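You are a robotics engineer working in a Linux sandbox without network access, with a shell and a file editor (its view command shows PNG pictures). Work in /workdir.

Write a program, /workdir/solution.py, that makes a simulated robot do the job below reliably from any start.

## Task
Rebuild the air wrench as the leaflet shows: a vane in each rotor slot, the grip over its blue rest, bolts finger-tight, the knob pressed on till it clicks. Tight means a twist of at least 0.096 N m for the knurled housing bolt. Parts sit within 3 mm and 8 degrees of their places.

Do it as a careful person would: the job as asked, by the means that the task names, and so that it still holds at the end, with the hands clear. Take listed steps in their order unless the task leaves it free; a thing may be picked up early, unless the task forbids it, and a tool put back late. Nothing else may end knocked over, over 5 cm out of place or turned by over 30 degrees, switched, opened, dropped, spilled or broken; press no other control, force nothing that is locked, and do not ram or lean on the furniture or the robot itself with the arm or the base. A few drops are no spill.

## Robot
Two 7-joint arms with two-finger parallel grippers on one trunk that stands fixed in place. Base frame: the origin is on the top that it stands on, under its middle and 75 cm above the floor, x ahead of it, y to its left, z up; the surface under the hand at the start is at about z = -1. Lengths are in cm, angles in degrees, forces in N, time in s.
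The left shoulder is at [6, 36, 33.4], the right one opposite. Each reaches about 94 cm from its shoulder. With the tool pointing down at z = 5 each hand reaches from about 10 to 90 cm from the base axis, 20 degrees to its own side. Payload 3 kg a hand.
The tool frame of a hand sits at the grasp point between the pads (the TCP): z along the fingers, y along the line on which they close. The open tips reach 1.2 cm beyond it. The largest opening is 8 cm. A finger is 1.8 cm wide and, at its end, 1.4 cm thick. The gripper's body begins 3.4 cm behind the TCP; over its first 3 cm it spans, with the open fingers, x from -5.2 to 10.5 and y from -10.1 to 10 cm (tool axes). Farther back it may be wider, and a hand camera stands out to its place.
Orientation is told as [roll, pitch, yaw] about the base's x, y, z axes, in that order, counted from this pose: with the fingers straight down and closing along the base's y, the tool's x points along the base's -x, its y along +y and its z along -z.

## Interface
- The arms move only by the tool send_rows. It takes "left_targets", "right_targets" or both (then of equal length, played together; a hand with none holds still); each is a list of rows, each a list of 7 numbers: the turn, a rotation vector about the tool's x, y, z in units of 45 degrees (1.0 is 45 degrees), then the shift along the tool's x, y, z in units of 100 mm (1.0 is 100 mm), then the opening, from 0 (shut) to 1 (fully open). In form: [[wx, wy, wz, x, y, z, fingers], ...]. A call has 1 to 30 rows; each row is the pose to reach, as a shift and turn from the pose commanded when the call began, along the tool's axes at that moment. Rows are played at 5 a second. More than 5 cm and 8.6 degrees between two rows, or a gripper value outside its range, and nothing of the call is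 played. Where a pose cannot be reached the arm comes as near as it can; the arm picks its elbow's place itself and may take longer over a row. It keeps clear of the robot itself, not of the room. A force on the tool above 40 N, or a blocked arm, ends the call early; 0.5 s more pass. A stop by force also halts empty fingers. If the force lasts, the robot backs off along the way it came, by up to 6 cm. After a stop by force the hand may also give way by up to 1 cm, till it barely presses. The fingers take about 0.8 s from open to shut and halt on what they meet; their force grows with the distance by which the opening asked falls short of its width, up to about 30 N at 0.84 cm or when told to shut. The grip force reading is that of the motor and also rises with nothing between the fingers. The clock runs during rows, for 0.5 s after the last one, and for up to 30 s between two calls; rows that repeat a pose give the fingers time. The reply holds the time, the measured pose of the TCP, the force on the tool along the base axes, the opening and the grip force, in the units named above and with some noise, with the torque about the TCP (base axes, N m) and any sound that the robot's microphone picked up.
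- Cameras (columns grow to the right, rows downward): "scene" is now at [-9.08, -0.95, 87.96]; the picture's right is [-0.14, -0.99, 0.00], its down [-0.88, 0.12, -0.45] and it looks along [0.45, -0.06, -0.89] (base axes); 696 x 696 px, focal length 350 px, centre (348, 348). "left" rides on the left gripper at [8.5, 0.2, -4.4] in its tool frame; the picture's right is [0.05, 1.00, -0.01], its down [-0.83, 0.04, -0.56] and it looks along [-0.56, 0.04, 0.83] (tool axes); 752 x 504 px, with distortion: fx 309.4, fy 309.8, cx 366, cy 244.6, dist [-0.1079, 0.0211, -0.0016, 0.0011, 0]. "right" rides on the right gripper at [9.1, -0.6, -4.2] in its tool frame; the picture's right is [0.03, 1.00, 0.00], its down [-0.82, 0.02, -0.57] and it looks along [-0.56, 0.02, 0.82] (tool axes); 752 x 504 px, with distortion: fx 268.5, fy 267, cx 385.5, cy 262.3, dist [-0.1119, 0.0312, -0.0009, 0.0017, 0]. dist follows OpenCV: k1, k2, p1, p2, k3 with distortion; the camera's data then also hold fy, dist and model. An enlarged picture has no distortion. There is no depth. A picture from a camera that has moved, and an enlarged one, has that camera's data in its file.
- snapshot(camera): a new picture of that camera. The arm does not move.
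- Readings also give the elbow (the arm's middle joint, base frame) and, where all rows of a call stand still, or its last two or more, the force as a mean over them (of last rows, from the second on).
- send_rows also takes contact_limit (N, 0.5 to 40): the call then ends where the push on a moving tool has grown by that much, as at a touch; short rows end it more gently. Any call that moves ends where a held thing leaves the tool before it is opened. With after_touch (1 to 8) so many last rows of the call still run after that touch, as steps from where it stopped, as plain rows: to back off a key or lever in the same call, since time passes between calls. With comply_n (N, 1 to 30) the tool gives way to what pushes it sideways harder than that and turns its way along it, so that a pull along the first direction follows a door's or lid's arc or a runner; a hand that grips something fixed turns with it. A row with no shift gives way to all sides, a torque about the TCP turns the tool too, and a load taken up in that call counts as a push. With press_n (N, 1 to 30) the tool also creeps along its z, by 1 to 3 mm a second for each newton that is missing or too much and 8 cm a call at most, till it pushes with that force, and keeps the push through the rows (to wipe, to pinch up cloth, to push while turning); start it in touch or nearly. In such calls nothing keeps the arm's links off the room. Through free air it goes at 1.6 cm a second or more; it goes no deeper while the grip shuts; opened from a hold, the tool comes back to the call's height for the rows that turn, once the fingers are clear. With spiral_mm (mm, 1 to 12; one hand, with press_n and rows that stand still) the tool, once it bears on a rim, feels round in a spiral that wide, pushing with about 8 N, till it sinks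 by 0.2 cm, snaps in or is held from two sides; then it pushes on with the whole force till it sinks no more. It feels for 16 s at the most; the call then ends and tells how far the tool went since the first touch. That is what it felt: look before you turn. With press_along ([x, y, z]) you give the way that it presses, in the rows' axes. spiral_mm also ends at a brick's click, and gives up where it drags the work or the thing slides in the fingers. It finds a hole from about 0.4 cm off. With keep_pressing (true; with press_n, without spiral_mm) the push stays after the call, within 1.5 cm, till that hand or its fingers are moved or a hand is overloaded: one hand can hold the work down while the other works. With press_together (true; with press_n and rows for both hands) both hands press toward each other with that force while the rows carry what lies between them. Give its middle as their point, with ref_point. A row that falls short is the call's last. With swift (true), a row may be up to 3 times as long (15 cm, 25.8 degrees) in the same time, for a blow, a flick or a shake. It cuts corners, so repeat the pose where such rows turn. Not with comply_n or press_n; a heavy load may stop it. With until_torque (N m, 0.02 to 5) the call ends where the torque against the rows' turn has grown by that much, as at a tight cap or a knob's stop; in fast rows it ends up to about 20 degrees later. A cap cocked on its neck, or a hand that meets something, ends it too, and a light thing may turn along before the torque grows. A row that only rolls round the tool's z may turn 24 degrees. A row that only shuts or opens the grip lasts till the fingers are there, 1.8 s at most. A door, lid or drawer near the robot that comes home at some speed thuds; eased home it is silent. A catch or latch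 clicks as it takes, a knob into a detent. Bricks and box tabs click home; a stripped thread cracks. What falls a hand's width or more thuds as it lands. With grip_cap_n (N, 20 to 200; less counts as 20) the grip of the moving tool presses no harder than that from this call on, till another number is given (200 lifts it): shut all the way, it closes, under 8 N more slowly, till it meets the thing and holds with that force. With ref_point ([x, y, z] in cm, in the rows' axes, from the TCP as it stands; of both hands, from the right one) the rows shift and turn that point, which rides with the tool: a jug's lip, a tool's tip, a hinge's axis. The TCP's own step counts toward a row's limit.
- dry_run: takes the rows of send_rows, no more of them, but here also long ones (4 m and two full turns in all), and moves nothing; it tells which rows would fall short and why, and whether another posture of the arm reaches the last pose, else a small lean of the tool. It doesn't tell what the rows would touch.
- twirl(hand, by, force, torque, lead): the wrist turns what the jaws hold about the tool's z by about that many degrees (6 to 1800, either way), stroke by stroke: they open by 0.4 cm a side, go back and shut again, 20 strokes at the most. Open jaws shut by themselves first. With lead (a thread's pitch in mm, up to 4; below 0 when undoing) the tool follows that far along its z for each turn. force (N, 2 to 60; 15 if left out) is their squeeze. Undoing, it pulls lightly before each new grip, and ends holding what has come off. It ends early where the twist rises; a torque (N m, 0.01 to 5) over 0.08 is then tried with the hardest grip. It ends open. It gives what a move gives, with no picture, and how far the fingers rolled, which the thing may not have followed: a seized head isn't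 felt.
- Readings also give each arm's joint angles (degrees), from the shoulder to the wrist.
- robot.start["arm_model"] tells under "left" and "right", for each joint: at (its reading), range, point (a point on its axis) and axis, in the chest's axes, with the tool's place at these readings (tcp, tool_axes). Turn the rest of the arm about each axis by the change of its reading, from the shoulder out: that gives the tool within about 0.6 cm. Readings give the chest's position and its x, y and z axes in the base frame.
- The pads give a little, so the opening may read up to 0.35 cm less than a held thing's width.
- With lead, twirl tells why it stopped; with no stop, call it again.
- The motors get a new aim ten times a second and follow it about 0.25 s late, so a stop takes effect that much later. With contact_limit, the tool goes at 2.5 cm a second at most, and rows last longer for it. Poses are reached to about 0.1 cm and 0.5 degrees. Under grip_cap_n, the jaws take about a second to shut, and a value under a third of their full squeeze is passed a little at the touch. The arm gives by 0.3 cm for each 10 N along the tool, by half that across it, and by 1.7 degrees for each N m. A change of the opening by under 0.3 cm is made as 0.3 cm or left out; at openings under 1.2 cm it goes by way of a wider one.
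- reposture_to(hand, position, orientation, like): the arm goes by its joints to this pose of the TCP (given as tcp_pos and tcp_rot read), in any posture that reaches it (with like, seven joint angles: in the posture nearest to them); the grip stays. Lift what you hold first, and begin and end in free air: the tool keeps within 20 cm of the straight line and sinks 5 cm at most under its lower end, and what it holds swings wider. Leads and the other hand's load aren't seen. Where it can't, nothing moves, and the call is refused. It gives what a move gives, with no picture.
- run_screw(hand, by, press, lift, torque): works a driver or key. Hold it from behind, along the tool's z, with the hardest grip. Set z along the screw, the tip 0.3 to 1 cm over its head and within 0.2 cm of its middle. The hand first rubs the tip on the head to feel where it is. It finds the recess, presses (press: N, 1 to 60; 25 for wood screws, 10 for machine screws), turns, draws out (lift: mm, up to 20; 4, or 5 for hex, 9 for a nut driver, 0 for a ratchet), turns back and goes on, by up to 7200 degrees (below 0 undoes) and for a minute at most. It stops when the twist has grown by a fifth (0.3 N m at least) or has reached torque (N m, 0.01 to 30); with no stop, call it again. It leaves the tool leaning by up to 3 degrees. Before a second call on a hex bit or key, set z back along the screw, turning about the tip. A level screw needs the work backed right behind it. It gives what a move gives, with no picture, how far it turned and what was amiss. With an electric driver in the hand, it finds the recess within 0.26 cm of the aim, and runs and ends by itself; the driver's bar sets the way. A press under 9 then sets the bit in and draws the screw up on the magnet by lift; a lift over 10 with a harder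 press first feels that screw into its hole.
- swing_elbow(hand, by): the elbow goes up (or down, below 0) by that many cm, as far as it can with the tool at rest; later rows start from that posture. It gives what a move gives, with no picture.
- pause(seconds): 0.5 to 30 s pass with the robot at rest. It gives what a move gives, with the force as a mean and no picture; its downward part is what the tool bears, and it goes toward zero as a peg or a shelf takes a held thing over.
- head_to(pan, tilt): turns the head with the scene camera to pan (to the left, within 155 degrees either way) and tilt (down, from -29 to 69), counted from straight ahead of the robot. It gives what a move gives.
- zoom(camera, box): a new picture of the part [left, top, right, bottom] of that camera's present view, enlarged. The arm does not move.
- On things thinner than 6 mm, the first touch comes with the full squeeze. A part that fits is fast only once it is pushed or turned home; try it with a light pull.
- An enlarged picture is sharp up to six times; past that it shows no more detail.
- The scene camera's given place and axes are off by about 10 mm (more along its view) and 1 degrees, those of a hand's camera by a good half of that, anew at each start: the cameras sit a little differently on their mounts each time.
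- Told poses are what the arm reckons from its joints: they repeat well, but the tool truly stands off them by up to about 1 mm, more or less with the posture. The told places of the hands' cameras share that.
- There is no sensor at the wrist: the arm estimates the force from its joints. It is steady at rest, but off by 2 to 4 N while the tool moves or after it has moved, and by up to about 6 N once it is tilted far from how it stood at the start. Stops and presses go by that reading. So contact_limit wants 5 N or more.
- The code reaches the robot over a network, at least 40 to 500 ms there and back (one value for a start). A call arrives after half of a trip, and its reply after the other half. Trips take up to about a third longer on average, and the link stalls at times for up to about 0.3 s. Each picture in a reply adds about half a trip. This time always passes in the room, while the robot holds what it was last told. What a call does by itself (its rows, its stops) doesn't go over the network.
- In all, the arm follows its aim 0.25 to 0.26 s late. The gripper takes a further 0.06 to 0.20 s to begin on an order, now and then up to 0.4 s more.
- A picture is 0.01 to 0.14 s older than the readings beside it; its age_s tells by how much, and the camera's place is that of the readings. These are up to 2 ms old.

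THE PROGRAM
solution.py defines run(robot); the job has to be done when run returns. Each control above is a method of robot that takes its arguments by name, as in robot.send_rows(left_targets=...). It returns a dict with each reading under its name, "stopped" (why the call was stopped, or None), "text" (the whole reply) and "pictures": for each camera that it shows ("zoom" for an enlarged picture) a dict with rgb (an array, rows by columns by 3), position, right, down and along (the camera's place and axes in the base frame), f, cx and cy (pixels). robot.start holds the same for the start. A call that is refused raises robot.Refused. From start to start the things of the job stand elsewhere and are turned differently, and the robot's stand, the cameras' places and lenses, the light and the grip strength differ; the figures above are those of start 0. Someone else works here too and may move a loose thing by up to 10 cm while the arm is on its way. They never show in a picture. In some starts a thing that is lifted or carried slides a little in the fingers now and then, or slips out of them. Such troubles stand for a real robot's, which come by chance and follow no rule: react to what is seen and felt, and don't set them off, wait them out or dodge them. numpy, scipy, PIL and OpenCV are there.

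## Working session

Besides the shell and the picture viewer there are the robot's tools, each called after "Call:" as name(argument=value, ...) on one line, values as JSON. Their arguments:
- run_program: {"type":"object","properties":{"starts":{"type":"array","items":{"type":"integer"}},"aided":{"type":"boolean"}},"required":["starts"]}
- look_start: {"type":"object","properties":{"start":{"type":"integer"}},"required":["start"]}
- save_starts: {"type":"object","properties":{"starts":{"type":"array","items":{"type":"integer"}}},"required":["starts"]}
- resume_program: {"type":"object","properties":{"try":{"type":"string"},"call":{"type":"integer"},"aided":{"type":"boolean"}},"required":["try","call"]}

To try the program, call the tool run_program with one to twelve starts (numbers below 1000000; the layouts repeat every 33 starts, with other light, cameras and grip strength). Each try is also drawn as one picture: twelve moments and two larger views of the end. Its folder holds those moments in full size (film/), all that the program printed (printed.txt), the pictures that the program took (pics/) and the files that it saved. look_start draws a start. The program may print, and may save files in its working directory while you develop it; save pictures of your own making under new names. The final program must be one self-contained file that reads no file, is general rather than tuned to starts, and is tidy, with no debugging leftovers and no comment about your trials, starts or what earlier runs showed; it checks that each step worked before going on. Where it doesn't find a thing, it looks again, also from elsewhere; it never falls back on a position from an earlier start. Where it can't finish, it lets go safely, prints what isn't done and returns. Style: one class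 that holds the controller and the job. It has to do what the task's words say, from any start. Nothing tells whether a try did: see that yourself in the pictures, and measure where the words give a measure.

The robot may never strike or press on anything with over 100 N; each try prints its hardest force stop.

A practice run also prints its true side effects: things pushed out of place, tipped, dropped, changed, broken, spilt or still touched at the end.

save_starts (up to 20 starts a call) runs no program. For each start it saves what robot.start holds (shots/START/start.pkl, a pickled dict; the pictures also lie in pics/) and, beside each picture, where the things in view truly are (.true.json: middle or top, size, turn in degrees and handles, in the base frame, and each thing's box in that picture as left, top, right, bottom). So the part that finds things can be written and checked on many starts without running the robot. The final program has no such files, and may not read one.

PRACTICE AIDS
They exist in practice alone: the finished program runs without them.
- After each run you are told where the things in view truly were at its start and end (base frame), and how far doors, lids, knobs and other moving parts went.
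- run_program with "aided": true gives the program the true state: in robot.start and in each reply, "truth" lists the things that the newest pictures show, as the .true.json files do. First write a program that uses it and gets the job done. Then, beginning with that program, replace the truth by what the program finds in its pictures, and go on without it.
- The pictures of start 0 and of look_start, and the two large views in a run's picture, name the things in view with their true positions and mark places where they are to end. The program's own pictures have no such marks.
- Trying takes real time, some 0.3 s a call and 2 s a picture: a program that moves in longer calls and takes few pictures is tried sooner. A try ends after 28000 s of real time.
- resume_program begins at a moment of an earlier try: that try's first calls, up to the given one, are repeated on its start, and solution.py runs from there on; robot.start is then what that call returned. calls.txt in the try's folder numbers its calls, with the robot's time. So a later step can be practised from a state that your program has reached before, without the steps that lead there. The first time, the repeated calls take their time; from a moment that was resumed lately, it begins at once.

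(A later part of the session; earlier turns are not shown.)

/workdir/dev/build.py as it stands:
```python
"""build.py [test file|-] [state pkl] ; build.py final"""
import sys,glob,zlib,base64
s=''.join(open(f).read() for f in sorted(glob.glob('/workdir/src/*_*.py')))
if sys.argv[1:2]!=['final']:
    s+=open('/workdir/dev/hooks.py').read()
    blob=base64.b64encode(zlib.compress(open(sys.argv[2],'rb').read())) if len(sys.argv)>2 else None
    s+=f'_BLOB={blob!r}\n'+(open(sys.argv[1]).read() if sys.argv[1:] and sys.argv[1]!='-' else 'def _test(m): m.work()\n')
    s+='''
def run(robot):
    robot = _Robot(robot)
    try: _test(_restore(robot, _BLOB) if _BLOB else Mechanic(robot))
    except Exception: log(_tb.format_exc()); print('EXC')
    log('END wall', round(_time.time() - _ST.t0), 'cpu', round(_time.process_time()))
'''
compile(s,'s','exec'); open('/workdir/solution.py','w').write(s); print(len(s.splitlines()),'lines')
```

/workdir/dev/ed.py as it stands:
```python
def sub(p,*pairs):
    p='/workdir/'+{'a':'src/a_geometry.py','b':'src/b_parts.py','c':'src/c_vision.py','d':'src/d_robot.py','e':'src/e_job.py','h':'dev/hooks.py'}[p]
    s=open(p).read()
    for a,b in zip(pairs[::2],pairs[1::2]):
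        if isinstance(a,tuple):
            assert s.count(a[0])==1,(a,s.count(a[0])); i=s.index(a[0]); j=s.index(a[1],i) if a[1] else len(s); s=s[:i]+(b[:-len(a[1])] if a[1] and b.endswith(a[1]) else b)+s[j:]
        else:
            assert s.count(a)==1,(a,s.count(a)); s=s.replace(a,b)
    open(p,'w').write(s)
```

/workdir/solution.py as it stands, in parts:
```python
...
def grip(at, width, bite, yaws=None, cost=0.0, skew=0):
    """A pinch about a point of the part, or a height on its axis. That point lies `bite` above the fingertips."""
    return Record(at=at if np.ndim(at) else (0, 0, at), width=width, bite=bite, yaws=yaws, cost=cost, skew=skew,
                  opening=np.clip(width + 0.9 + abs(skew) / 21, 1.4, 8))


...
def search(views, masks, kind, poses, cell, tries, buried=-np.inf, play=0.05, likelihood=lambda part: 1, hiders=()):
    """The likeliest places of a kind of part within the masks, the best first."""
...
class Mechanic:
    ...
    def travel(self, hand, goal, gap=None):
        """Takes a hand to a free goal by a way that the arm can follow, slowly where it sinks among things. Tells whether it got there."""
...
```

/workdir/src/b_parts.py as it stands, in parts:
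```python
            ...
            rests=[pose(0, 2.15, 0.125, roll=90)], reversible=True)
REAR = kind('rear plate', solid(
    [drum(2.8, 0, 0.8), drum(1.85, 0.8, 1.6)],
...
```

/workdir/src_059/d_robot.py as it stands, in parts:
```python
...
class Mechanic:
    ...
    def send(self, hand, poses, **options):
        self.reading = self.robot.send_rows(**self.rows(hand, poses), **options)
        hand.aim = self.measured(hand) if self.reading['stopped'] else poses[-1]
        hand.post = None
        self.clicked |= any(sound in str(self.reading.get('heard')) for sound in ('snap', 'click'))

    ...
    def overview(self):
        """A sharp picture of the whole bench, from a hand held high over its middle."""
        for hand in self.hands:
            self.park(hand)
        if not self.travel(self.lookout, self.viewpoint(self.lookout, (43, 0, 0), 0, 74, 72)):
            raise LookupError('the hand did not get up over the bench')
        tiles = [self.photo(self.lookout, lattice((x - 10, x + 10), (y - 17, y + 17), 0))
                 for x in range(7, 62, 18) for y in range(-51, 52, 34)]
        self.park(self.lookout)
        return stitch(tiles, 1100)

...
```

```bash
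cd /workdir/dev; ./seg 059_start116 1080 1960 210 | grep -v "still\|find_p\|reposture\|=====\|NONE\|fine \|^ \|dry" | sed 's/send_rows//; s/stopped in row.*hand)//; s/rear plate/RP/g; s/LookupError//; s/; the commanded pose.*//' | cut -c1-165 | head -90
```

```text
[1087 1401s]     right {} [33.69, 1.23, 16.09] F [-1.7, -0.7, 0.2] gap 0.0 : the held thing left the tool
[1087 1404s] let go at (-0.85,-2.05,8.73|y3.7 l0.5) F [-1.7, -0.7, 0.2]
[1090 1408s] TROUBLE ('the RP is not in the fingers')
[1123 1445s] NOTE second look
[1131 1474s] TROUBLE ('the RP is not at its seat')
[1185 1538s] NOTE scan [28.  7. -1.] ['RP']
[1192 1564s] find_stray RP (27.9,7.0,1.3|y-49.2 l159.0)0.55 25s
[1192 1564s] ASIDE RP
[1198 1564s] plan RP (27.93,6.95,1.27|y-49.2 l159.0) left cost 23.2 w5.6 pick (27.5,7.2,1.6|y162.4 l50.4) put (43.7,43.0,2.2|y-90.5 l46.5) lift 0.30
[1209 1612s] close True (27.96,6.94,1.24|y-51.3 l158.8) chg (-0.01,-0.04,0.02|-0.4,-0.2,0.0) sup 0.78
[1218 1622s]     left {} [27.59, 7.13, 5.66] F [3.1, -1.5, 1.1] gap 0.0 : the held thing left the tool
[1218 1624s] let go at (-6.19,-8.11,0.10|y42.1 l158.8) F [3.1, -1.5, 1.1]
[1221 1628s] TROUBLE ('the RP is not in the fingers')
[1277 1700s] NOTE scan [28.  7. -1.] ['RP']
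[1284 1728s] find_stray RP (27.5,6.8,1.3|y-47.4 l156.1)0.76 15s
[1284 1728s] ASIDE RP
[1290 1757s] plan RP (27.49,6.79,1.32|y-47.4 l156.1) left cost 15.7 w5.6 pick (27.5,6.8,1.7|y4.1 l30.2) put (44.1,43.0,1.8|y94.9 l59.9) lift 1.52
[1298 1769s] TROUBLE ('the arm did not get to the RP')
[1331 1810s] ASIDE RP
[1335 1810s] plan RP (27.49,6.79,1.32|y-47.4 l156.1) left cost 15.7 w5.6 pick (27.5,6.8,1.7|y4.1 l30.2) put (44.1,43.0,1.8|y94.9 l59.9) lift 1.52
[1343 1846s] TROUBLE ('the arm did not get to the RP')
[1383 1908s] NOTE drags 880 [[-6.0, -8.7, -3.8], [-6.0, -9.3, -5.3]] ('right', 8, '(-4.62,-12.19,-2.94|y-165.0 l10.0)', [-7.7, 0.0, 0.0])
[1393 1935s]   push 3N left 0.68: -3.85/-0 -3.93/3 -3.94/5 -3.91/1 xy [ -4.42 -12.13] F [-3. -2.  8.]
[1397 1946s] TROUBLE ('the RP has been drawn into the open')
[1451 2012s] NOTE scan [28. 14. -1.] ['RP']
[1462 2055s] find_stray RP (27.9,14.4,1.3|y-25.2 l155.4)0.67 12s
[1462 2055s] ASIDE RP
[1466 2081s] plan RP (27.94,14.38,1.28|y-25.2 l155.4) left cost 11.9 w5.6 pick (27.9,14.2,1.7|y27.6 l37.9) put (44.0,43.0,1.9|y89.9 l53.7) lift 0.00
[1485 2119s] close True (27.96,14.38,1.30|y-24.0 l155.8) chg (-0.01,-0.00,-0.02|0.4,-0.2,-0.1) sup 0.70
[1487 2121s] TROUBLE ('the arm cannot carry the RP from this posture')
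[1521 2162s] ASIDE RP
[1525 2162s] plan RP (27.96,14.38,1.30|y-24.0 l155.8) left cost 17.1 w5.6 pick (27.2,14.4,1.6|y175.9 l60.0) put (44.0,42.8,2.6|y-90.0 l23.8) lift 0.00
[1544 2224s] close True (27.93,14.37,1.29|y-27.2 l155.5) chg (0.02,0.00,0.02|-0.2,0.2,-2.8) sup 0.63
[1546 2226s] TROUBLE ('the arm cannot carry the RP from this posture')
[1579 2263s] ASIDE RP
[1583 2263s] plan RP (27.93,14.37,1.29|y-27.2 l155.5) left cost 22.1 w5.6 pick (27.8,14.3,1.7|y-176.5 l35.2) put (44.0,43.0,1.9|y-89.1 l49.3) lift 1.82
[1592 2298s] TROUBLE ('the arm did not get to the RP')
[1624 2333s] ASIDE RP
[1629 2333s] plan RP (27.93,14.37,1.29|y-27.2 l155.5) left cost 22.1 w5.6 pick (27.8,14.3,1.7|y-176.5 l35.2) put (44.0,43.0,1.9|y-89.1 l49.3) lift 1.82
[1637 2365s] TROUBLE ('the arm did not get to the RP')
[1681 2438s] NOTE drags 945 [[-13.7, -8.6, -4.0], [-13.7, -9.2, -5.4]] ('left', 0, '(-14.63,-9.13,-2.21|y60.0 l10.0)', [-2.9, -7.1, 0.0])
[1690 2462s]   push 3N left 0.76: -3.05/1 -3.13/4 -3.11/1 xy [-14.68  -9.3 ] F [ 4. -2.  8.]
[1692 2463s]     left {'contact_limit': 14} [27.02, 15.69, 3.44] F [3.9, -0.6, 6.4] gap 0.0 : the force on the tool changed by as much as was asked
[1693 2467s] TROUBLE ('the RP has been drawn into the open')
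[1748 2540s] NOTE scan [28. 14. -1.] ['RP']
[1755 2570s] find_stray RP (27.9,14.3,1.3|y-40.8 l155.7)0.58 13s
[1755 2570s] ASIDE RP
[1760 2570s] plan RP (27.91,14.30,1.31|y-40.8 l155.7) left cost 24.5 w5.6 pick (27.9,14.3,1.7|y13.6 l31.0) put (44.0,43.0,1.8|y94.1 l58.7) lift 0.76
[1772 2613s] close True (27.95,14.30,1.32|y-43.8 l155.9) chg (-0.02,-0.02,-0.02|-0.4,-0.5,0.0) sup 0.53
[1784 2629s]     left {} [44.05, 42.82, 6.29] F [3.5, -2.5, 1.9] gap 0.67 : the held thing left the tool
[1784 2632s] let go at (-42.67,5.56,1.13|y144.1 l71.9) F [3.5, -2.5, 1.9]
[1787 2636s] TROUBLE ('the RP is not in the fingers')
[1823 2674s] plan RP (43.31,43.06,-0.91|y33.4 l0.4) left cost 0.8 w3.7 pick (43.3,43.1,1.2|y-56.6 l0.4) put (35.7,0.2,12.2|y174.9 l0.0) lift 0.00
[1831 2691s] close True (42.88,43.22,-0.92|y33.4 l0.1) chg (-0.27,0.38,-0.01|0.3,0.3,-0.0) sup 0.70
[1845 2712s] show ok (0.01,0.04,0.02|0.1,0.1,-0.0) sup 0.74
[1850 2719s] load ok (-0.01,-0.00,-0.01|-0.0,0.0,-0.0) sup 0.73
[1856 2728s]   push 4N left -0.06: 6.65/-1 5.99/0 xy [-0.06  0.03] F [3. 0. 1.]
[1858 2728s] load ok (-0.01,0.01,0.01|-0.0,0.0,0.0) sup 0.71
[1861 2734s]   push 6N left -0.07: 5.83/-0 5.53/-1 xy [-0.02 -0.04] F [ 3.  0. -0.]
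[1865 2738s]   push 6N left 0.02: 5.43/0 4.92/-0 xy [-0.   -0.02] F [ 4. -0. -0.]
[1865 2738s] let go at (-0.00,-0.02,4.92|y-1.7 l0.1) F [3.5, -0.5, 0.1]
[1870 2741s] SEATED RP (0.04,-0.03,0.00|0.0,0.0,-0.2) in nose (0.03,-0.03,4.90|y-1.6 l0.0) sup 0.75
[1876 2754s] plan bearing (28.37,17.55,-0.89|y-0.0 l0.1) right cost 2.2 w2.8 pick (28.4,17.5,0.8|y180.0 l0.1) put (35.6,0.2,12.6|y94.6 l0.0) lift 0.27
[1885 2766s] close True (28.04,17.70,-0.91|y0.3 l0.3) chg (-0.33,0.16,-0.01|-0.0,0.2,0.3) sup 0.79
[1900 2786s] show ok (-0.04,-0.01,0.03|0.0,-0.2,-0.0) sup 0.73
[1903 2790s] load ok (0.03,-0.00,-0.02|0.0,0.0,0.0) sup 0.70
[1913 2809s]   push 6N left 0.13: 6.75/0 6.38/6 6.34/5 6.34/9 6.23/6 6.23/9 6.24/0 xy [ 0.05 -0.08] F [-1. -1.  7.]
[1915 2809s] load ok (-0.02,-0.02,0.06|-0.0,0.2,-0.0) sup 0.69
[1921 2824s]   push 6N left 0.23: 6.31/4 6.31/8 6.25/7 6.20/6 6.20/10 6.20/0 xy [ 0.05 -0.07] F [-2. -2.  9.]
[1921 2824s] let go at (0.05,-0.07,6.20|y8.1 l0.2) F [-0.5, -0.2, 0.8]
[1926 2828s] NOT SEATED bearing (0.00,0.04,0.53|-0.4,1.2,-0.0) in nose (0.07,-0.05,6.23|y-1.4 l1.3) sup 0.75
[1941 2857s]   push 14N left 0.40: 7.29/0 7.08/3 7.07/7 7.04/6 7.01/5 7.01/9 7.01/13 6.90/11 6.90/15 6.90/0 xy [ 0.1  -0.09] F [-3. -3. 15.]
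[1945 2860s] NOT SEATED bearing (-0.10,0.04,0.33|-0.2,0.3,0.0) in nose (-0.00,-0.03,6.03|y-1.4 l0.4) sup 0.71
```

```bash
cd /workdir/dev; export OMP_NUM_THREADS=1; grep -n "PARKING" ../src/*.py | cut -c1-200; python3 build.py final; python3 - <<'E'
import ast,tokenize,io,re,collections
s=open('/workdir/solution.py').read(); t=ast.parse(s)
names=collections.Counter(re.findall(r'[A-Za-z_]\w*',s))
defs=[n.name for n in ast.walk(t) if isinstance(n,(ast.FunctionDef,ast.ClassDef))]+[x.id for n in t.body if isinstance(n,ast.Assign) for tg in n.targets for x in ast.walk(tg) if isinstance(x,ast.Name)]
print('unused',[d for d in defs if names[d]<2]); print('classes',[n.name for n in ast.walk(t) if isinstance(n,ast.ClassDef)])
print('longest',max(map(len,s.splitlines())),'prints',s.count('print('),'open',len(re.findall(r'\bopen\(',s)))
print(ast.get_docstring(t))
for k in tokenize.generate_tokens(io.StringIO(s).readline):
    if k.type==tokenize.COMMENT and '-----' not in k.string: print(k.start[0],k.string)
for n in ast.walk(t):
    if isinstance(n,(ast.FunctionDef,ast.ClassDef)):
        d=ast.get_docstring(n) or ''
        if re.search(r'start|trial|run\b|scene|earlier|found that|seed',d): print(n.name,':',d)
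print([ (n.name,n.end_lineno-n.lineno) for n in ast.walk(t) if isinstance(n,ast.FunctionDef) and n.end_lineno-n.lineno>42])
E
sed -n 1,30p ../solution.py | tail -18
```

```text
../src/d_robot.py:10:PARKING = (20, 20, -12, 20, 65, -12, 20) * 2
../src/d_robot.py:28:        self.clicked, self.balked, self.parking = False, False, PARKING[0]
../src/e_job.py:711:        for self.parking in PARKING:
2197 lines
unused ['__init__']
classes ['Mechanic']
longest 146 prints 2 open 0
Rebuilds the air wrench in the order of its leaflet.

Every part is known by its shape. The shapes are found in the pictures by their edges, picked up
with a grip that suits both the bench and the seat, measured again in the hand by two cameras,
lowered by touch and looked at once more. Lengths are in cm, angles in degrees.
89 # A shape tells which points lie in it and lists its edges as rows of point, direction and
90 # radius. A row with a radius lies on an axis and stands for the outline of the drum around it.
275 # A hand's frame has z up the wrist, the fingers closing along y and the camera on the side of -x.
493 # A view stands at told.pose @ mount.pose: where the robot says, mended by the calibration.
lathe : A turned shape, from (radius, z) pairs that run upward.
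best_fit : Fits a part from several starts, and from more of them the less the pictures bear it out.
odd_spots : Places on the bench where the mask holds the most sharp edges, or the most that an earlier picture lacks.
follow_pin : Once the cylinder hides the pin, the pin is taken to run through its hole.
drags : Strokes of a fingertip that bears on a part and draws it toward open ground: hand, gap, start and shift, the best first.
[('fit', 55), ('vote', 48), ('insert', 44)]
from scipy.optimize import least_squares
from scipy.spatial.transform import Rotation


# ---------------------------------------------------------------- poses

def pose(x=0.0, y=0.0, z=0.0, yaw=0.0, pitch=0.0, roll=0.0):
    T = np.eye(4)
    T[:3, :3] = Rotation.from_euler('xyz', [roll, pitch, yaw], degrees=True).as_matrix()
    T[:3, 3] = x, y, z
    return T


def twist(shift, turn):
    T = pose(*shift)
    T[:3, :3] = Rotation.from_rotvec(np.radians(turn)).as_matrix()
    return T
```

```bash
cd /workdir/dev; cat > e35.py <<'E'
from ed import sub
sub('d', "PARKING = (20, 20, -12, 20, 65, -12, 20) * 2", "PARKING = (20, 20, -12, 20, 65, -12, 20) * 4")
sub('e', """        if not self.travel(hand, over, gap=way.grip.opening + 0.6):
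""", """        if not self.travel(hand, over, gap=way.grip.opening + 0.6):
            self.tried_ways.append(way)
""")
E
python3 e35.py; python3 build.py final; cp -r ../src ../src_060; cp ../solution.py ../final_060.py
```

```text
2198 lines
```

Call:
run_program(starts=[990,992,996,998,1002,1005,1011,1013,1014,1016])

```text
start 990: the program ran to its end; ended at 2429 s after 1492 calls; force stops 0; side effects: none; picture: runs/060_start990/film.png
truly, at the start (base frame, cm): motor bearing middle [46.7, -7.4, -0.6], turned 27.0 degrees; brass front plate middle [11.9, 19.6, -0.6], turned 41.0 degrees; slotted rotor middle [16.6, -8.5, 3.1], turned -165.0 degrees; dark motor cylinder middle [33.9, 19.8, 1.2], turned 50.0 degrees; silver rear plate middle [44.1, -22.0, -0.2], turned -133.0 degrees; motor bearing middle [12.1, 3.9, -0.6], turned -154.0 degrees; teal wrench housing middle [46.4, -42.9, 1.8], turned 119.0 degrees; black back cover middle [29.1, 29.2, 0.3], turned -3.0 degrees; knurled housing bolt middle [25.1, -32.1, 3.9], turned -91.0 degrees; knurled housing bolt middle [25.1, -36.1, 3.9], turned -91.0 degrees; knurled housing bolt middle [25.0, -40.1, 3.9], turned -91.0 degrees; red power knob middle [46.8, 14.2, -0.2], turned 126.0 degrees; leaflet middle [64.3, -6.3, 11.9], turned -84.0 degrees
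truly, at the end (base frame, cm): teal wrench housing middle [36.4, -2.5, 8.4], turned -90.0 degrees; black back cover middle [36.4, -9.1, 13.0], turned -90.0 degrees; knurled housing bolt middle [36.3, -12.2, 9.2], turned -91.0 degrees; knurled housing bolt middle [39.5, -6.9, 9.2], turned -104.0 degrees; knurled housing bolt middle [33.3, -6.9, 9.2], turned -7.0 degrees; red power knob middle [36.4, -8.7, 14.2], turned 35.0 degrees

start 992: the program ran to its end; ended at 2819 s after 1416 calls; force stops 0; side effects: none; picture: runs/060_start992/film.png
truly, at the start (base frame, cm): motor bearing middle [40.1, 21.3, -0.3], turned 28.0 degrees; brass front plate middle [45.7, -4.0, -0.3], turned 62.0 degrees; dark motor cylinder middle [47.7, 14.7, 1.5], turned 158.0 degrees; silver rear plate middle [32.1, 29.1, 0.1], turned -164.0 degrees; motor bearing middle [31.9, 6.3, -0.3], turned -123.0 degrees; teal wrench housing middle [36.0, -35.9, 2.6], turned -101.0 degrees; black back cover middle [46.8, -36.3, 0.6], turned 158.0 degrees; knurled housing bolt middle [28.2, -38.7, 4.2], turned -86.0 degrees; knurled housing bolt middle [28.5, -42.7, 4.2], turned -86.0 degrees; knurled housing bolt middle [28.8, -46.7, 4.2], turned -86.0 degrees; red power knob middle [13.5, 12.9, 0.1], turned 110.0 degrees; leaflet middle [64.0, -5.4, 13.5], turned -86.0 degrees
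truly, at the end (base frame, cm): dark motor cylinder middle [37.3, -14.4, 8.1], turned -86.0 degrees; teal wrench housing middle [36.8, -8.2, 8.7], turned -85.0 degrees; black back cover middle [36.9, -14.2, 13.3], turned 154.0 degrees; knurled housing bolt middle [37.5, -17.9, 9.5], turned 39.0 degrees; knurled housing bolt middle [40.2, -12.3, 9.5], turned 137.0 degrees; knurled housing bolt middle [34.1, -12.8, 9.5], turned -65.0 degrees; red power knob middle [37.3, -14.4, 14.4], turned 54.0 degrees

start 996: the program ran to its end; ended at 3445 s after 2241 calls; force stops 0; side effects: none; picture: runs/060_start996/film.png
truly, at the start (base frame, cm): motor bearing middle [39.6, 10.4, -0.1], turned 158.0 degrees; brass front plate middle [31.3, 7.8, -0.1], turned 162.0 degrees; slotted rotor middle [52.4, -27.7, 3.6], turned -136.0 degrees; dark motor cylinder middle [47.8, -11.4, 1.7], turned 141.0 degrees; silver rear plate middle [30.6, 24.1, 0.3], turned -65.0 degrees; motor bearing middle [20.6, 27.8, -0.1], turned -11.0 degrees; teal wrench housing middle [37.3, -29.4, 2.8], turned -76.0 degrees; black back cover middle [52.3, -41.0, 0.8], turned 97.0 degrees; knurled housing bolt middle [27.5, -33.8, 4.4], turned -83.0 degrees; knurled housing bolt middle [27.9, -37.8, 4.4], turned -83.0 degrees; knurled housing bolt middle [28.4, -41.8, 4.4], turned -83.0 degrees; red power knob middle [41.9, 1.9, 0.3], turned 146.0 degrees; leaflet middle [62.7, -0.2, 12.1], turned -77.0 degrees
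truly, at the end (base frame, cm): motor bearing middle [35.5, -9.2, 4.9], turned 131.0 degrees; slotted rotor middle [35.5, -9.2, 8.0], turned -87.0 degrees; dark motor cylinder middle [35.5, -9.2, 8.3], turned -83.0 degrees; teal wrench housing middle [34.9, -3.0, 8.9], turned -84.0 degrees; black back cover middle [35.2, -9.1, 13.5], turned 157.0 degrees; knurled housing bolt middle [35.9, -12.7, 9.7], turned -78.0 degrees; knurled housing bolt middle [38.4, -7.0, 9.7], turned -102.0 degrees; knurled housing bolt middle [32.3, -7.8, 9.7], turned -69.0 degrees; red power knob middle [35.6, -9.2, 14.6], turned 172.0 degrees

start 998: the program ran to its end; ended at 3264 s after 2017 calls; force stops 0; side effects: none; picture: runs/060_start998/film.png
truly, at the start (base frame, cm): motor bearing middle [29.3, 23.6, -0.1], turned -22.0 degrees; brass front plate middle [17.8, 25.9, -0.1], turned -122.0 degrees; slotted rotor middle [29.0, -7.4, 1.5], turned 74.0 degrees; dark motor cylinder middle [40.7, 12.0, 1.7], turned 81.0 degrees; silver rear plate middle [11.2, 9.2, 0.3], turned 98.0 degrees; motor bearing middle [42.5, 19.4, -0.1], turned -105.0 degrees; teal wrench housing middle [30.4, -24.1, 2.7], turned -87.0 degrees; black back cover middle [37.9, -5.7, 0.8], turned -140.0 degrees; knurled housing bolt middle [20.0, -22.0, 4.4], turned -86.0 degrees; knurled housing bolt middle [20.3, -26.0, 4.4], turned -86.0 degrees; knurled housing bolt middle [20.6, -30.0, 4.4], turned -86.0 degrees; red power knob middle [27.3, 34.0, 0.3], turned -106.0 degrees; leaflet middle [57.0, 11.7, 13.4], turned -86.0 degrees
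truly, at the end (base frame, cm): motor bearing middle [29.6, 2.2, 4.9], turned -38.0 degrees; dark motor cylinder middle [29.6, 2.2, 8.2], turned -86.0 degrees; motor bearing middle [29.6, 2.2, 11.6], turned 149.0 degrees; teal wrench housing middle [29.2, 8.3, 8.8], turned -86.0 degrees; black back cover middle [29.6, 1.8, 13.4], turned -86.0 degrees; knurled housing bolt middle [29.8, -1.3, 9.6], turned -35.0 degrees; knurled housing bolt middle [32.5, 4.1, 9.6], turned -53.0 degrees; knurled housing bolt middle [26.4, 3.7, 9.6], turned 109.0 degrees; red power knob middle [29.6, 2.2, 14.5], turned -175.0 degrees

start 1002: the program ran to its end; ended at 2361 s after 1463 calls; force stops 1, the hardest at 110 N; side effects: none; picture: runs/060_start1002/film.png
truly, at the start (base frame, cm): motor bearing middle [43.5, 26.5, -0.2], turned 65.0 degrees; brass front plate middle [15.5, 18.9, -0.2], turned -81.0 degrees; slotted rotor middle [47.6, 8.7, 3.5], turned -80.0 degrees; dark motor cylinder middle [38.2, 21.0, 1.6], turned -154.0 degrees; silver rear plate middle [59.1, -25.3, 0.2], turned 70.0 degrees; motor bearing middle [30.3, 20.4, -0.2], turned 156.0 degrees; teal wrench housing middle [37.2, -18.7, 2.7], turned -73.0 degrees; black back cover middle [34.8, 38.2, 0.7], turned 34.0 degrees; knurled housing bolt middle [23.7, -22.1, 4.3], turned -96.0 degrees; knurled housing bolt middle [23.3, -26.1, 4.3], turned -96.0 degrees; knurled housing bolt middle [22.9, -30.1, 4.3], turned -96.0 degrees; red power knob middle [44.3, 30.7, 0.2], turned -103.0 degrees; leaflet middle [66.3, 8.2, 13.0], turned -97.0 degrees
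truly, at the end (base frame, cm): motor bearing middle [37.0, 0.2, 11.6], turned 25.0 degrees; slotted rotor middle [37.0, 0.2, 7.9], turned -94.0 degrees; silver rear plate middle [37.0, 0.2, 11.2], turned -96.0 degrees; teal wrench housing middle [37.6, 6.4, 8.8], turned -96.0 degrees; black back cover middle [36.9, -0.1, 13.4], turned -96.0 degrees; knurled housing bolt middle [36.6, -3.3, 9.6], turned -45.0 degrees; knurled housing bolt middle [40.2, 1.7, 9.6], turned -132.0 degrees; knurled housing bolt middle [34.1, 2.3, 9.6], turned 12.0 degrees; red power knob middle [37.0, 0.3, 14.5], turned -160.0 degrees

start 1005: the program ran to its end; ended at 2435 s after 1518 calls; force stops 0; side effects: none; picture: runs/060_start1005/film.png
truly, at the start (base frame, cm): motor bearing middle [26.3, 18.1, -0.5], turned -1.0 degrees; brass front plate middle [30.8, 26.1, -0.5], turned -51.0 degrees; slotted rotor middle [33.5, -22.2, 1.1], turned -111.0 degrees; dark motor cylinder middle [45.3, 4.0, 1.3], turned -100.0 degrees; silver rear plate middle [6.9, 12.4, -0.1], turned -28.0 degrees; motor bearing middle [23.6, 30.4, -0.5], turned 135.0 degrees; teal wrench housing middle [39.3, -20.7, 2.4], turned -75.0 degrees; black back cover middle [45.6, -16.2, 0.4], turned -112.0 degrees; knurled housing bolt middle [26.2, -23.2, 4.0], turned -86.0 degrees; knurled housing bolt middle [26.5, -27.2, 4.0], turned -86.0 degrees; knurled housing bolt middle [26.8, -31.1, 4.0], turned -86.0 degrees; red power knob middle [46.4, 15.5, -0.1], turned 133.0 degrees; leaflet middle [63.1, 9.1, 13.0], turned -84.0 degrees
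truly, at the end (base frame, cm): brass front plate middle [35.2, 1.2, 5.3], turned -86.0 degrees; dark motor cylinder middle [35.3, 1.2, 7.9], turned -86.0 degrees; teal wrench housing middle [34.8, 7.3, 8.5], turned -86.0 degrees; black back cover middle [35.3, 0.7, 13.1], turned -86.0 degrees; knurled housing bolt middle [35.5, -2.4, 9.3], turned -53.0 degrees; knurled housing bolt middle [38.2, 3.2, 9.3], turned -94.0 degrees; knurled housing bolt middle [32.1, 2.7, 9.3], turned 36.0 degrees; red power knob middle [35.3, 1.1, 14.2], turned -164.0 degrees

start 1011: the program ran to its end; ended at 2825 s after 1646 calls; force stops 0; side effects: none; picture: runs/060_start1011/film.png
truly, at the start (base frame, cm): motor bearing middle [11.2, 12.7, 0.2], turned -126.0 degrees; brass front plate middle [32.9, 10.3, 0.2], turned 124.0 degrees; slotted rotor middle [48.4, -13.6, 3.9], turned 87.0 degrees; dark motor cylinder middle [45.1, 34.1, 2.0], turned -63.0 degrees; silver rear plate middle [10.6, -6.2, 0.6], turned 51.0 degrees; motor bearing middle [27.8, 2.3, 0.2], turned 46.0 degrees; teal wrench housing middle [35.2, -34.2, 3.1], turned -101.0 degrees; black back cover middle [61.1, -31.6, 1.1], turned 89.0 degrees; knurled housing bolt middle [25.1, -31.7, 4.7], turned -91.0 degrees; knurled housing bolt middle [25.0, -35.7, 4.7], turned -91.0 degrees; knurled housing bolt middle [25.0, -39.7, 4.7], turned -91.0 degrees; red power knob middle [49.5, -1.2, 0.6], turned -67.0 degrees; leaflet middle [64.7, -1.5, 12.2], turned -93.0 degrees
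truly, at the end (base frame, cm): brass front plate middle [36.4, -8.3, 6.0], turned -91.0 degrees; slotted rotor middle [36.4, -8.3, 8.3], turned 88.0 degrees; dark motor cylinder middle [36.4, -8.3, 8.6], turned -91.0 degrees; teal wrench housing middle [36.5, -2.1, 9.2], turned -91.0 degrees; black back cover middle [36.8, -8.1, 13.8], turned 29.0 degrees; knurled housing bolt middle [36.3, -11.8, 10.0], turned -93.0 degrees; knurled housing bolt middle [39.5, -6.6, 10.0], turned -100.0 degrees; knurled housing bolt middle [33.3, -6.5, 10.0], turned -13.0 degrees; red power knob middle [36.4, -8.3, 14.9], turned -148.0 degrees

start 1013: the program ran to its end; ended at 3312 s after 1933 calls; force stops 1, the hardest at 40 N; side effects: none; picture: runs/060_start1013/film.png
truly, at the start (base frame, cm): motor bearing middle [9.0, 16.8, -0.3], turned 172.0 degrees; brass front plate middle [43.1, 35.2, -0.3], turned 15.0 degrees; slotted rotor middle [37.0, 20.1, 4.2], turned -153.0 degrees; dark motor cylinder middle [48.6, 48.1, 1.5], turned 68.0 degrees; rotor vane middle [23.5, 31.2, 2.1], turned -3.0 degrees; rotor vane middle [23.3, 27.7, 2.1], turned -3.0 degrees; rotor vane middle [23.1, 24.2, 2.1], turned -3.0 degrees; rotor vane middle [22.9, 20.7, 2.1], turned -3.0 degrees; silver rear plate middle [27.7, 45.6, 0.1], turned 163.0 degrees; motor bearing middle [36.4, 32.6, -0.3], turned 166.0 degrees; teal wrench housing middle [35.4, -5.7, 2.6], turned -85.0 degrees; black back cover middle [51.0, -19.0, 0.6], turned 146.0 degrees; knurled housing bolt middle [22.6, -8.1, 4.2], turned -93.0 degrees; knurled housing bolt middle [22.3, -12.1, 4.2], turned -93.0 degrees; knurled housing bolt middle [22.1, -16.1, 4.2], turned -93.0 degrees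; red power knob middle [13.8, 25.8, 0.1], turned -41.0 degrees
truly, at the end (base frame, cm): brass front plate middle [34.6, 14.8, 5.5], turned -94.0 degrees; slotted rotor middle [34.6, 14.9, 7.8], turned -156.0 degrees; dark motor cylinder middle [34.6, 14.9, 8.1], turned -93.0 degrees; rotor vane middle [33.8, 13.7, 8.1], turned -126.0 degrees; rotor vane middle [33.0, 15.1, 8.1], turned 174.0 degrees; rotor vane middle [33.9, 16.4, 8.1], turned 114.0 degrees; rotor vane middle [35.6, 16.3, 8.1], turned -126.0 degrees; silver rear plate middle [34.6, 14.9, 11.1], turned -92.0 degrees; motor bearing middle [34.6, 14.9, 4.7], turned 152.0 degrees; teal wrench housing middle [34.9, 21.0, 8.7], turned -93.0 degrees; black back cover middle [35.0, 15.0, 13.3], turned 27.0 degrees; knurled housing bolt middle [34.5, 11.3, 9.5], turned -88.0 degrees; knurled housing bolt middle [37.8, 16.5, 9.5], turned 9.0 degrees; knurled housing bolt middle [31.7, 16.8, 9.5], turned -150.0 degrees; red power knob middle [34.6, 14.8, 14.4], turned -112.0 degrees

start 1014: the program ran to its end; ended at 2900 s after 1752 calls; force stops 0; side effects: none; picture: runs/060_start1014/film.png
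truly, at the start (base frame, cm): motor bearing middle [31.7, 38.7, 0.2], turned 170.0 degrees; brass front plate middle [41.5, 37.0, 0.2], turned -100.0 degrees; slotted rotor middle [17.0, 4.0, 3.8], turned 159.0 degrees; dark motor cylinder middle [49.5, 7.2, 2.0], turned -55.0 degrees; silver rear plate middle [40.2, 28.3, 0.6], turned -131.0 degrees; motor bearing middle [15.4, 9.3, 0.2], turned -102.0 degrees; teal wrench housing middle [31.8, -39.6, 2.6], turned 180.0 degrees; black back cover middle [45.4, -28.2, 1.1], turned -75.0 degrees; knurled housing bolt middle [27.7, -24.7, 4.7], turned -84.0 degrees; knurled housing bolt middle [28.2, -28.6, 4.7], turned -84.0 degrees; knurled housing bolt middle [28.6, -32.6, 4.7], turned -84.0 degrees; red power knob middle [42.8, 21.3, 0.6], turned -71.0 degrees; leaflet middle [62.2, 12.4, 12.1], turned -83.0 degrees
truly, at the end (base frame, cm): motor bearing middle [36.0, 0.0, 12.0], turned 69.0 degrees; brass front plate middle [36.0, -0.1, 6.0], turned -83.0 degrees; dark motor cylinder middle [36.0, 0.0, 8.6], turned -83.0 degrees; silver rear plate middle [36.0, 0.0, 11.6], turned -83.0 degrees; teal wrench housing middle [35.3, 6.1, 9.2], turned -83.0 degrees; black back cover middle [36.1, -0.5, 13.8], turned -83.0 degrees; knurled housing bolt middle [36.4, -3.6, 10.0], turned -132.0 degrees; knurled housing bolt middle [38.9, 2.1, 10.0], turned -126.0 degrees; knurled housing bolt middle [32.8, 1.4, 10.0], turned -32.0 degrees; red power knob middle [36.0, -0.1, 14.9], turned -174.0 degrees

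start 1016: the program ran to its end; ended at 2513 s after 1584 calls; force stops 0; side effects: none; picture: runs/060_start1016/film.png
truly, at the start (base frame, cm): motor bearing middle [23.7, 2.8, 0.2], turned -23.0 degrees; dowel pin middle [27.0, -45.9, 3.1], turned -88.0 degrees; brass front plate middle [41.5, -0.7, 0.2], turned -109.0 degrees; slotted rotor middle [33.3, -36.1, 1.8], turned 124.0 degrees; dark motor cylinder middle [37.6, 10.8, 2.0], turned -131.0 degrees; rotor vane middle [25.0, -10.6, 2.5], turned 2.0 degrees; rotor vane middle [25.1, -14.1, 2.5], turned 2.0 degrees; rotor vane middle [25.2, -17.6, 2.5], turned 2.0 degrees; rotor vane middle [25.3, -21.1, 2.5], turned 2.0 degrees; rotor vane middle [25.4, -24.6, 2.5], turned 2.0 degrees; rotor vane middle [25.5, -28.1, 2.5], turned 2.0 degrees; silver rear plate middle [45.5, -19.6, 0.6], turned 22.0 degrees; motor bearing middle [8.4, 14.0, 0.2], turned 110.0 degrees; teal wrench housing middle [40.8, -46.4, 3.1], turned -91.0 degrees; black back cover middle [49.0, -57.8, 1.1], turned 96.0 degrees; knurled housing bolt middle [27.3, -49.9, 4.7], turned -88.0 degrees
truly, at the end (base frame, cm): brass front plate middle [37.4, -26.0, 6.0], turned -87.0 degrees; slotted rotor middle [37.5, -26.0, 8.2], turned -90.0 degrees; dark motor cylinder middle [37.4, -26.0, 8.6], turned -88.0 degrees; silver rear plate middle [37.4, -26.0, 11.6], turned -88.0 degrees; teal wrench housing middle [37.3, -19.8, 9.2], turned -89.0 degrees; black back cover middle [37.0, -25.8, 13.8], turned 152.0 degrees; knurled housing bolt middle [37.6, -29.6, 10.0], turned 16.0 degrees; knurled housing bolt middle [40.5, -24.1, 10.0], turned -2.0 degrees; knurled housing bolt middle [34.3, -24.3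, 10.0], turned -54.0 degrees; red power knob middle [37.4, -26.0, 14.9], turned -35.0 degrees; leaflet middle [67.2, -26.4, 13.1], turned -87.0 degrees
```

```bash
cd /workdir; cat runs/060*/printed.txt; ls runs/060_start1002; head -c 600 runs/060_start1002/calls.txt; echo; grep -n -i "limit at\|passed\|left the tool" runs/060*/calls.txt | cut -c1-230 | head -30
```

```text
calls.txt
film
film.png
pics
printed.txt
solution.py
1 1.0 s send_rows
2 2.0 s send_rows
3 2.4 s dry_run
4 5.2 s send_rows
5 7.8 s send_rows
6 8.1 s dry_run
7 10.9 s send_rows
8 11.2 s dry_run
9 14.6 s send_rows
10 18.0 s send_rows
11 18.1 s zoom
12 18.3 s zoom
13 18.4 s zoom
14 18.6 s zoom
15 18.8 s zoom
16 18.9 s zoom
17 19.1 s zoom
18 19.4 s zoom
19 19.6 s zoom
20 19.8 s zoom
21 19.9 s zoom
22 20.1 s zoom
23 20.3 s zoom
24 20.5 s zoom
25 20.7 s zoom
26 20.9 s zoom
27 21.7 s dry_run
28 25.1 s send_rows
29 28.5 s send_rows
30 35.5 s dry_run
31 38.9 s send_rows
32 42.1 s send_rows
33 42.2 s zoom
34 43.0 s dry_run
35 47.6 s send_rows
36 47.7 s zo
```

```bash
cd /workdir; ls runs/060_start1002/pics | wc -l; ls runs/060_start1002/pics | tail -4; python3 - <<'E'
import re
for s in (1002,1013):
    L=[l.split() for l in open(f'/workdir/runs/060_start{s}/calls.txt')]
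    print(s,[ (l[0],round(float(l[1])-float(p[1]))) for p,l in zip(L,L[1:]) if l[3]=='twirl'])
    print({' '.join(l[3:]) for l in L})
    print([l[0] for l in L if l[3]=='reposture_to'])
E
```

```text
554
998_zoom.json
998_zoom.png
999_zoom.json
999_zoom.png
1002 [('1213', 39), ('1219', 40), ('1224', 40), ('1230', 43), ('1256', 40), ('1265', 40), ('1272', 39), ('1277', 43), ('1303', 31), ('1314', 39), ('1322', 60), ('1328', 19), ('1376', 41)]
{'send_rows', 'reposture_to', 'dry_run', 'twirl', 'zoom'}
['1338', '1344']
1013 [('1657', 39), ('1662', 42), ('1670', 42), ('1678', 64), ('1689', 55), ('1715', 51), ('1721', 43), ('1726', 45), ('1733', 50), ('1759', 42), ('1766', 42), ('1772', 42), ('1778', 49)]
{'send_rows', 'reposture_to', 'dry_run', 'twirl', 'zoom'}
['148', '154', '197', '203', '387', '393', '1118', '1206', '1212', '1345', '1351']
```

View /workdir/runs/060_start1002/film.png

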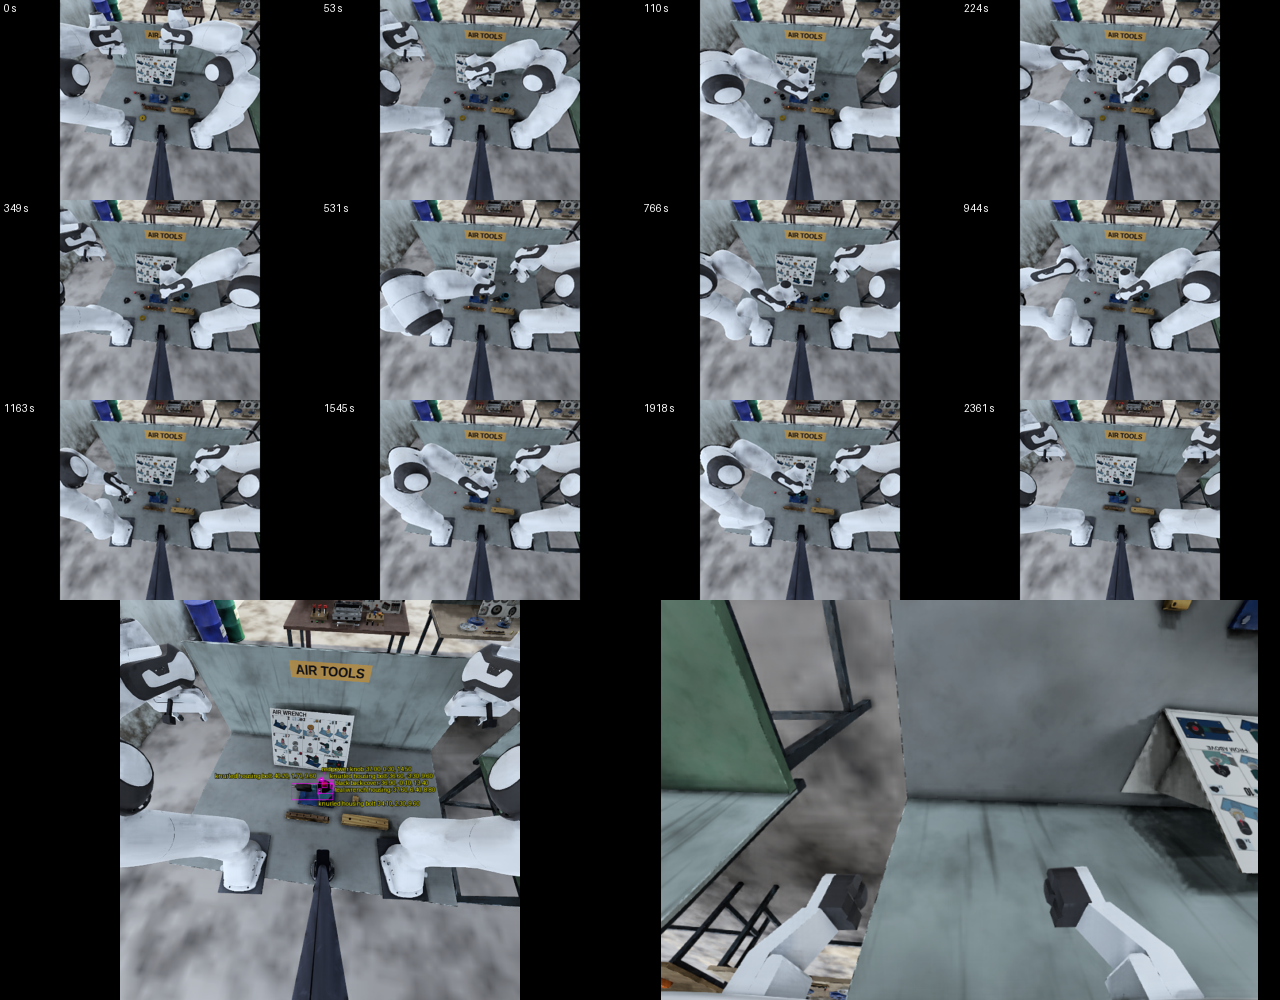

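```bash
cd /workdir; sed -n '1296,1340p' runs/060_start1002/calls.txt | awk '{printf "%s:%s:%s ", $1,$2,substr($4,1,2)}'; echo; grep -h "twirl" runs/0[45]*/log.txt | grep -v "too hard" | grep -v "None" | cut -c1-330; grep -n "BOLT_LEAD\|BOLT_TWISTS" src/*.py | head -3; cat > solution.py <<'E'
def run(robot):
    print(robot.start['text'][:900])
    hand = min(('left', 'right'), key=lambda h: robot.start[h + '_tcp_pos'][2])
    r = robot.twirl(hand=hand, by=600, force=15, lead=0.8)
    print(r['text'])
    robot.snapshot(camera=hand)
E
```

```text
1296:1945.3:se 1297:1947.5:se 1298:1948.5:se 1299:1949.7:se 1300:1950.9:se 1301:1952.1:se 1302:1953.3:se 1303:1984.4:tw 1304:1984.7:dr 1305:1991.3:se 1306:1995.9:se 1307:1998.1:se 1308:1999.1:se 1309:2000.3:se 1310:2001.5:se 1311:2002.7:se 1312:2003.9:se 1313:2005.2:se 1314:2044.6:tw 1315:2044.8:dr 1316:2048.4:se 1317:2050.7:se 1318:2051.7:se 1319:2052.9:se 1320:2054.1:se 1321:2055.3:se 1322:2115.1:tw 1323:2115.3:dr 1324:2119.1:se 1325:2121.3:se 1326:2122.3:se 1327:2123.5:se 1328:2142.6:tw 1329:2145.9:se 1330:2148.9:se 1331:2149.0:zo 1332:2149.1:zo 1333:2152.0:se 1334:2152.3:dr 1335:2155.7:se 1336:2158.9:se 1337:2159.9:se 1338:2160.9:re 1339:2161.1:dr 1340:2162.1:se 
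[1554 2362s]    twirl left {'hand': 'left', 'by': 600, 'force': 15, 'lead': 0.8} [38.23, 3.06, 14.71] F [-1.0, 0.1, 0.3] gap 2.18 the force on the tool passed its limit at 40 N (the readings are from after the stop); the commanded pose is n {'fingers rolled': 130.0, 'strokes': 2}
[1461 2385s]    twirl right {'hand': 'right', 'by': 600, 'force': 15, 'lead': 0.8} [37.72, 16.29, 15.53] F [-2.8, -0.4, -1.4] gap 0.0 the grip shut on nothing {'fingers rolled': 491.0, 'strokes': 4}
src/d_robot.py:9:BOLT_LEAD, BOLT_TWISTS = 0.8, (0.16, 0.13)
src/e_job.py:662:            self.reading = self.robot.twirl(hand=hand.name, by=600, force=15, lead=BOLT_LEAD)
src/e_job.py:672:        for torque in np.linspace(*BOLT_TWISTS, 8):
```

```bash
cd /workdir; cat solution.py
```

```text
def run(robot):
    print(robot.start['text'][:900])
    hand = min(('left', 'right'), key=lambda h: robot.start[h + '_tcp_pos'][2])
    r = robot.twirl(hand=hand, by=600, force=15, lead=0.8)
    print(r['text'])
    robot.snapshot(camera=hand)
```

Call:
resume_program(try="060_start1002", call=1327)

```text
start 1002: the program ran to its end; ended at 2143 s after 2 calls; force stops 1, the hardest at 110 N; side effects: wrench screw is still touched; picture: runs/061_start1002/film.png
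truly, at the start (base frame, cm): motor bearing middle [43.5, 26.5, -0.2], turned 65.0 degrees; brass front plate middle [15.5, 18.9, -0.2], turned -81.0 degrees; slotted rotor middle [47.6, 8.7, 3.5], turned -80.0 degrees; dark motor cylinder middle [38.2, 21.0, 1.6], turned -154.0 degrees; silver rear plate middle [59.1, -25.3, 0.2], turned 70.0 degrees; motor bearing middle [30.3, 20.4, -0.2], turned 156.0 degrees; teal wrench housing middle [37.2, -18.7, 2.7], turned -73.0 degrees; black back cover middle [34.8, 38.2, 0.7], turned 34.0 degrees; knurled housing bolt middle [23.7, -22.1, 4.3], turned -96.0 degrees; knurled housing bolt middle [23.3, -26.1, 4.3], turned -96.0 degrees; knurled housing bolt middle [22.9, -30.1, 4.3], turned -96.0 degrees; red power knob middle [44.3, 30.7, 0.2], turned -103.0 degrees; leaflet middle [66.3, 8.2, 13.0], turned -97.0 degrees
truly, at the end (base frame, cm): teal wrench housing middle [37.6, 6.4, 8.8], turned -96.0 degrees; black back cover middle [36.9, -0.1, 13.4], turned -96.0 degrees; knurled housing bolt middle [36.6, -3.3, 9.6], turned -45.0 degrees; knurled housing bolt middle [40.2, 1.7, 9.6], turned -132.0 degrees; knurled housing bolt middle [34.1, 2.3, 9.6], turned 109.0 degrees; red power knob middle [44.3, 30.7, 0.2], turned -103.0 degrees; leaflet middle [66.3, 8.2, 13.0], turned -97.0 degrees
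clock: 2123.5
left_tcp_pos: [34.14, 2.25, 15.28]
left_tcp_rot: [0.0, 0.2, -36.0]
left_ft_force: [-1.5, -1.2, 1.6]
left_wrist_torque: [0.16, -0.19, -0.14]
left_finger_gap: 2.44
left_gripper_force: 0.1
left_joint angles: [-58.7, -1.9, 109.3, 148.8, 3.6, 30.8, 11.6]
left_elbow: [10.7, 28.7, 64.91]
right_tcp_pos: [47.54, -27.7, 23.93]
right_tcp_rot: [0.0, -24.0, 109.8]
right_ft_force: [0.0, 0.6, 0.5]
right_wrist_torque: [-0.02, 0.06, 0.12]
right_finger_gap: 7.99
right_gripper_force: 0.0
right_joint angles: [5.4, -9.5, -1.9, 144.1, 27.8, 55.8, -124.2]
right_elbow: [8.91, -36.0, 65.89]
left joints allow a turn about the tool's z of: [220.0, -150.0]
chest position: [-0.01, -0.01, 33.41]
chest axes: [[1.0, 0.0, 0.0], [0.0, 1.0, 0.0], [0.0, 0.0, 1.0]]
head pan, tilt: [2.3, 63.5]
clock: 2142.6
left_tcp_pos: [34.18, 2.45, 15.72]
left_tcp_rot: [-0.9, -0.4, -166.4]
left_ft_force: [2.5, -10.4, 3.0]
left_mean force: [-1.86, 1.37, 7.12]
left_wrist_torque: [0.23, 0.2, -0.14]
left_finger_gap: 1.55
left_gripper_force: 3.2
left_joint angles: [-40.0, -0.3, 90.0, 148.5, 0.4, 32.5, -116.7]
left_elbow: [11.19, 29.58, 64.99]
right_tcp_pos: [47.54, -27.71, 23.93]
right_tcp_rot: [0.0, -24.0, 109.8]
right_ft_force: [0.6, 1.0, -0.4]
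right_mean force: [-0.15, 0.24, -0.78]
right_wrist_torque: [-0.08, 0.18, -0.03]
right_finger_gap: 7.99
right_gripper_force: 0.1
right_joint angles: [5.4, -9.5, -1.9, 144.1, 27.8, 55.8, -124.2]
right_elbow: [8.91, -36.0, 65.89]
chest position: [-0.01, -0.01, 33.41]
chest axes: [[1.0, -0.0001, 0.0], [0.0001, 1.0, 0.0], [0.0, 0.0, 1.0]]
head pan, tilt: [2.3, 63.5]
stops so far: 1, the hardest at 110 N
stopped: the force on the tool passed its limit at 110 N (the readings are from after the stop); the commanded pose is now the measured one
fingers rolled: 282.0
strokes: 3
```

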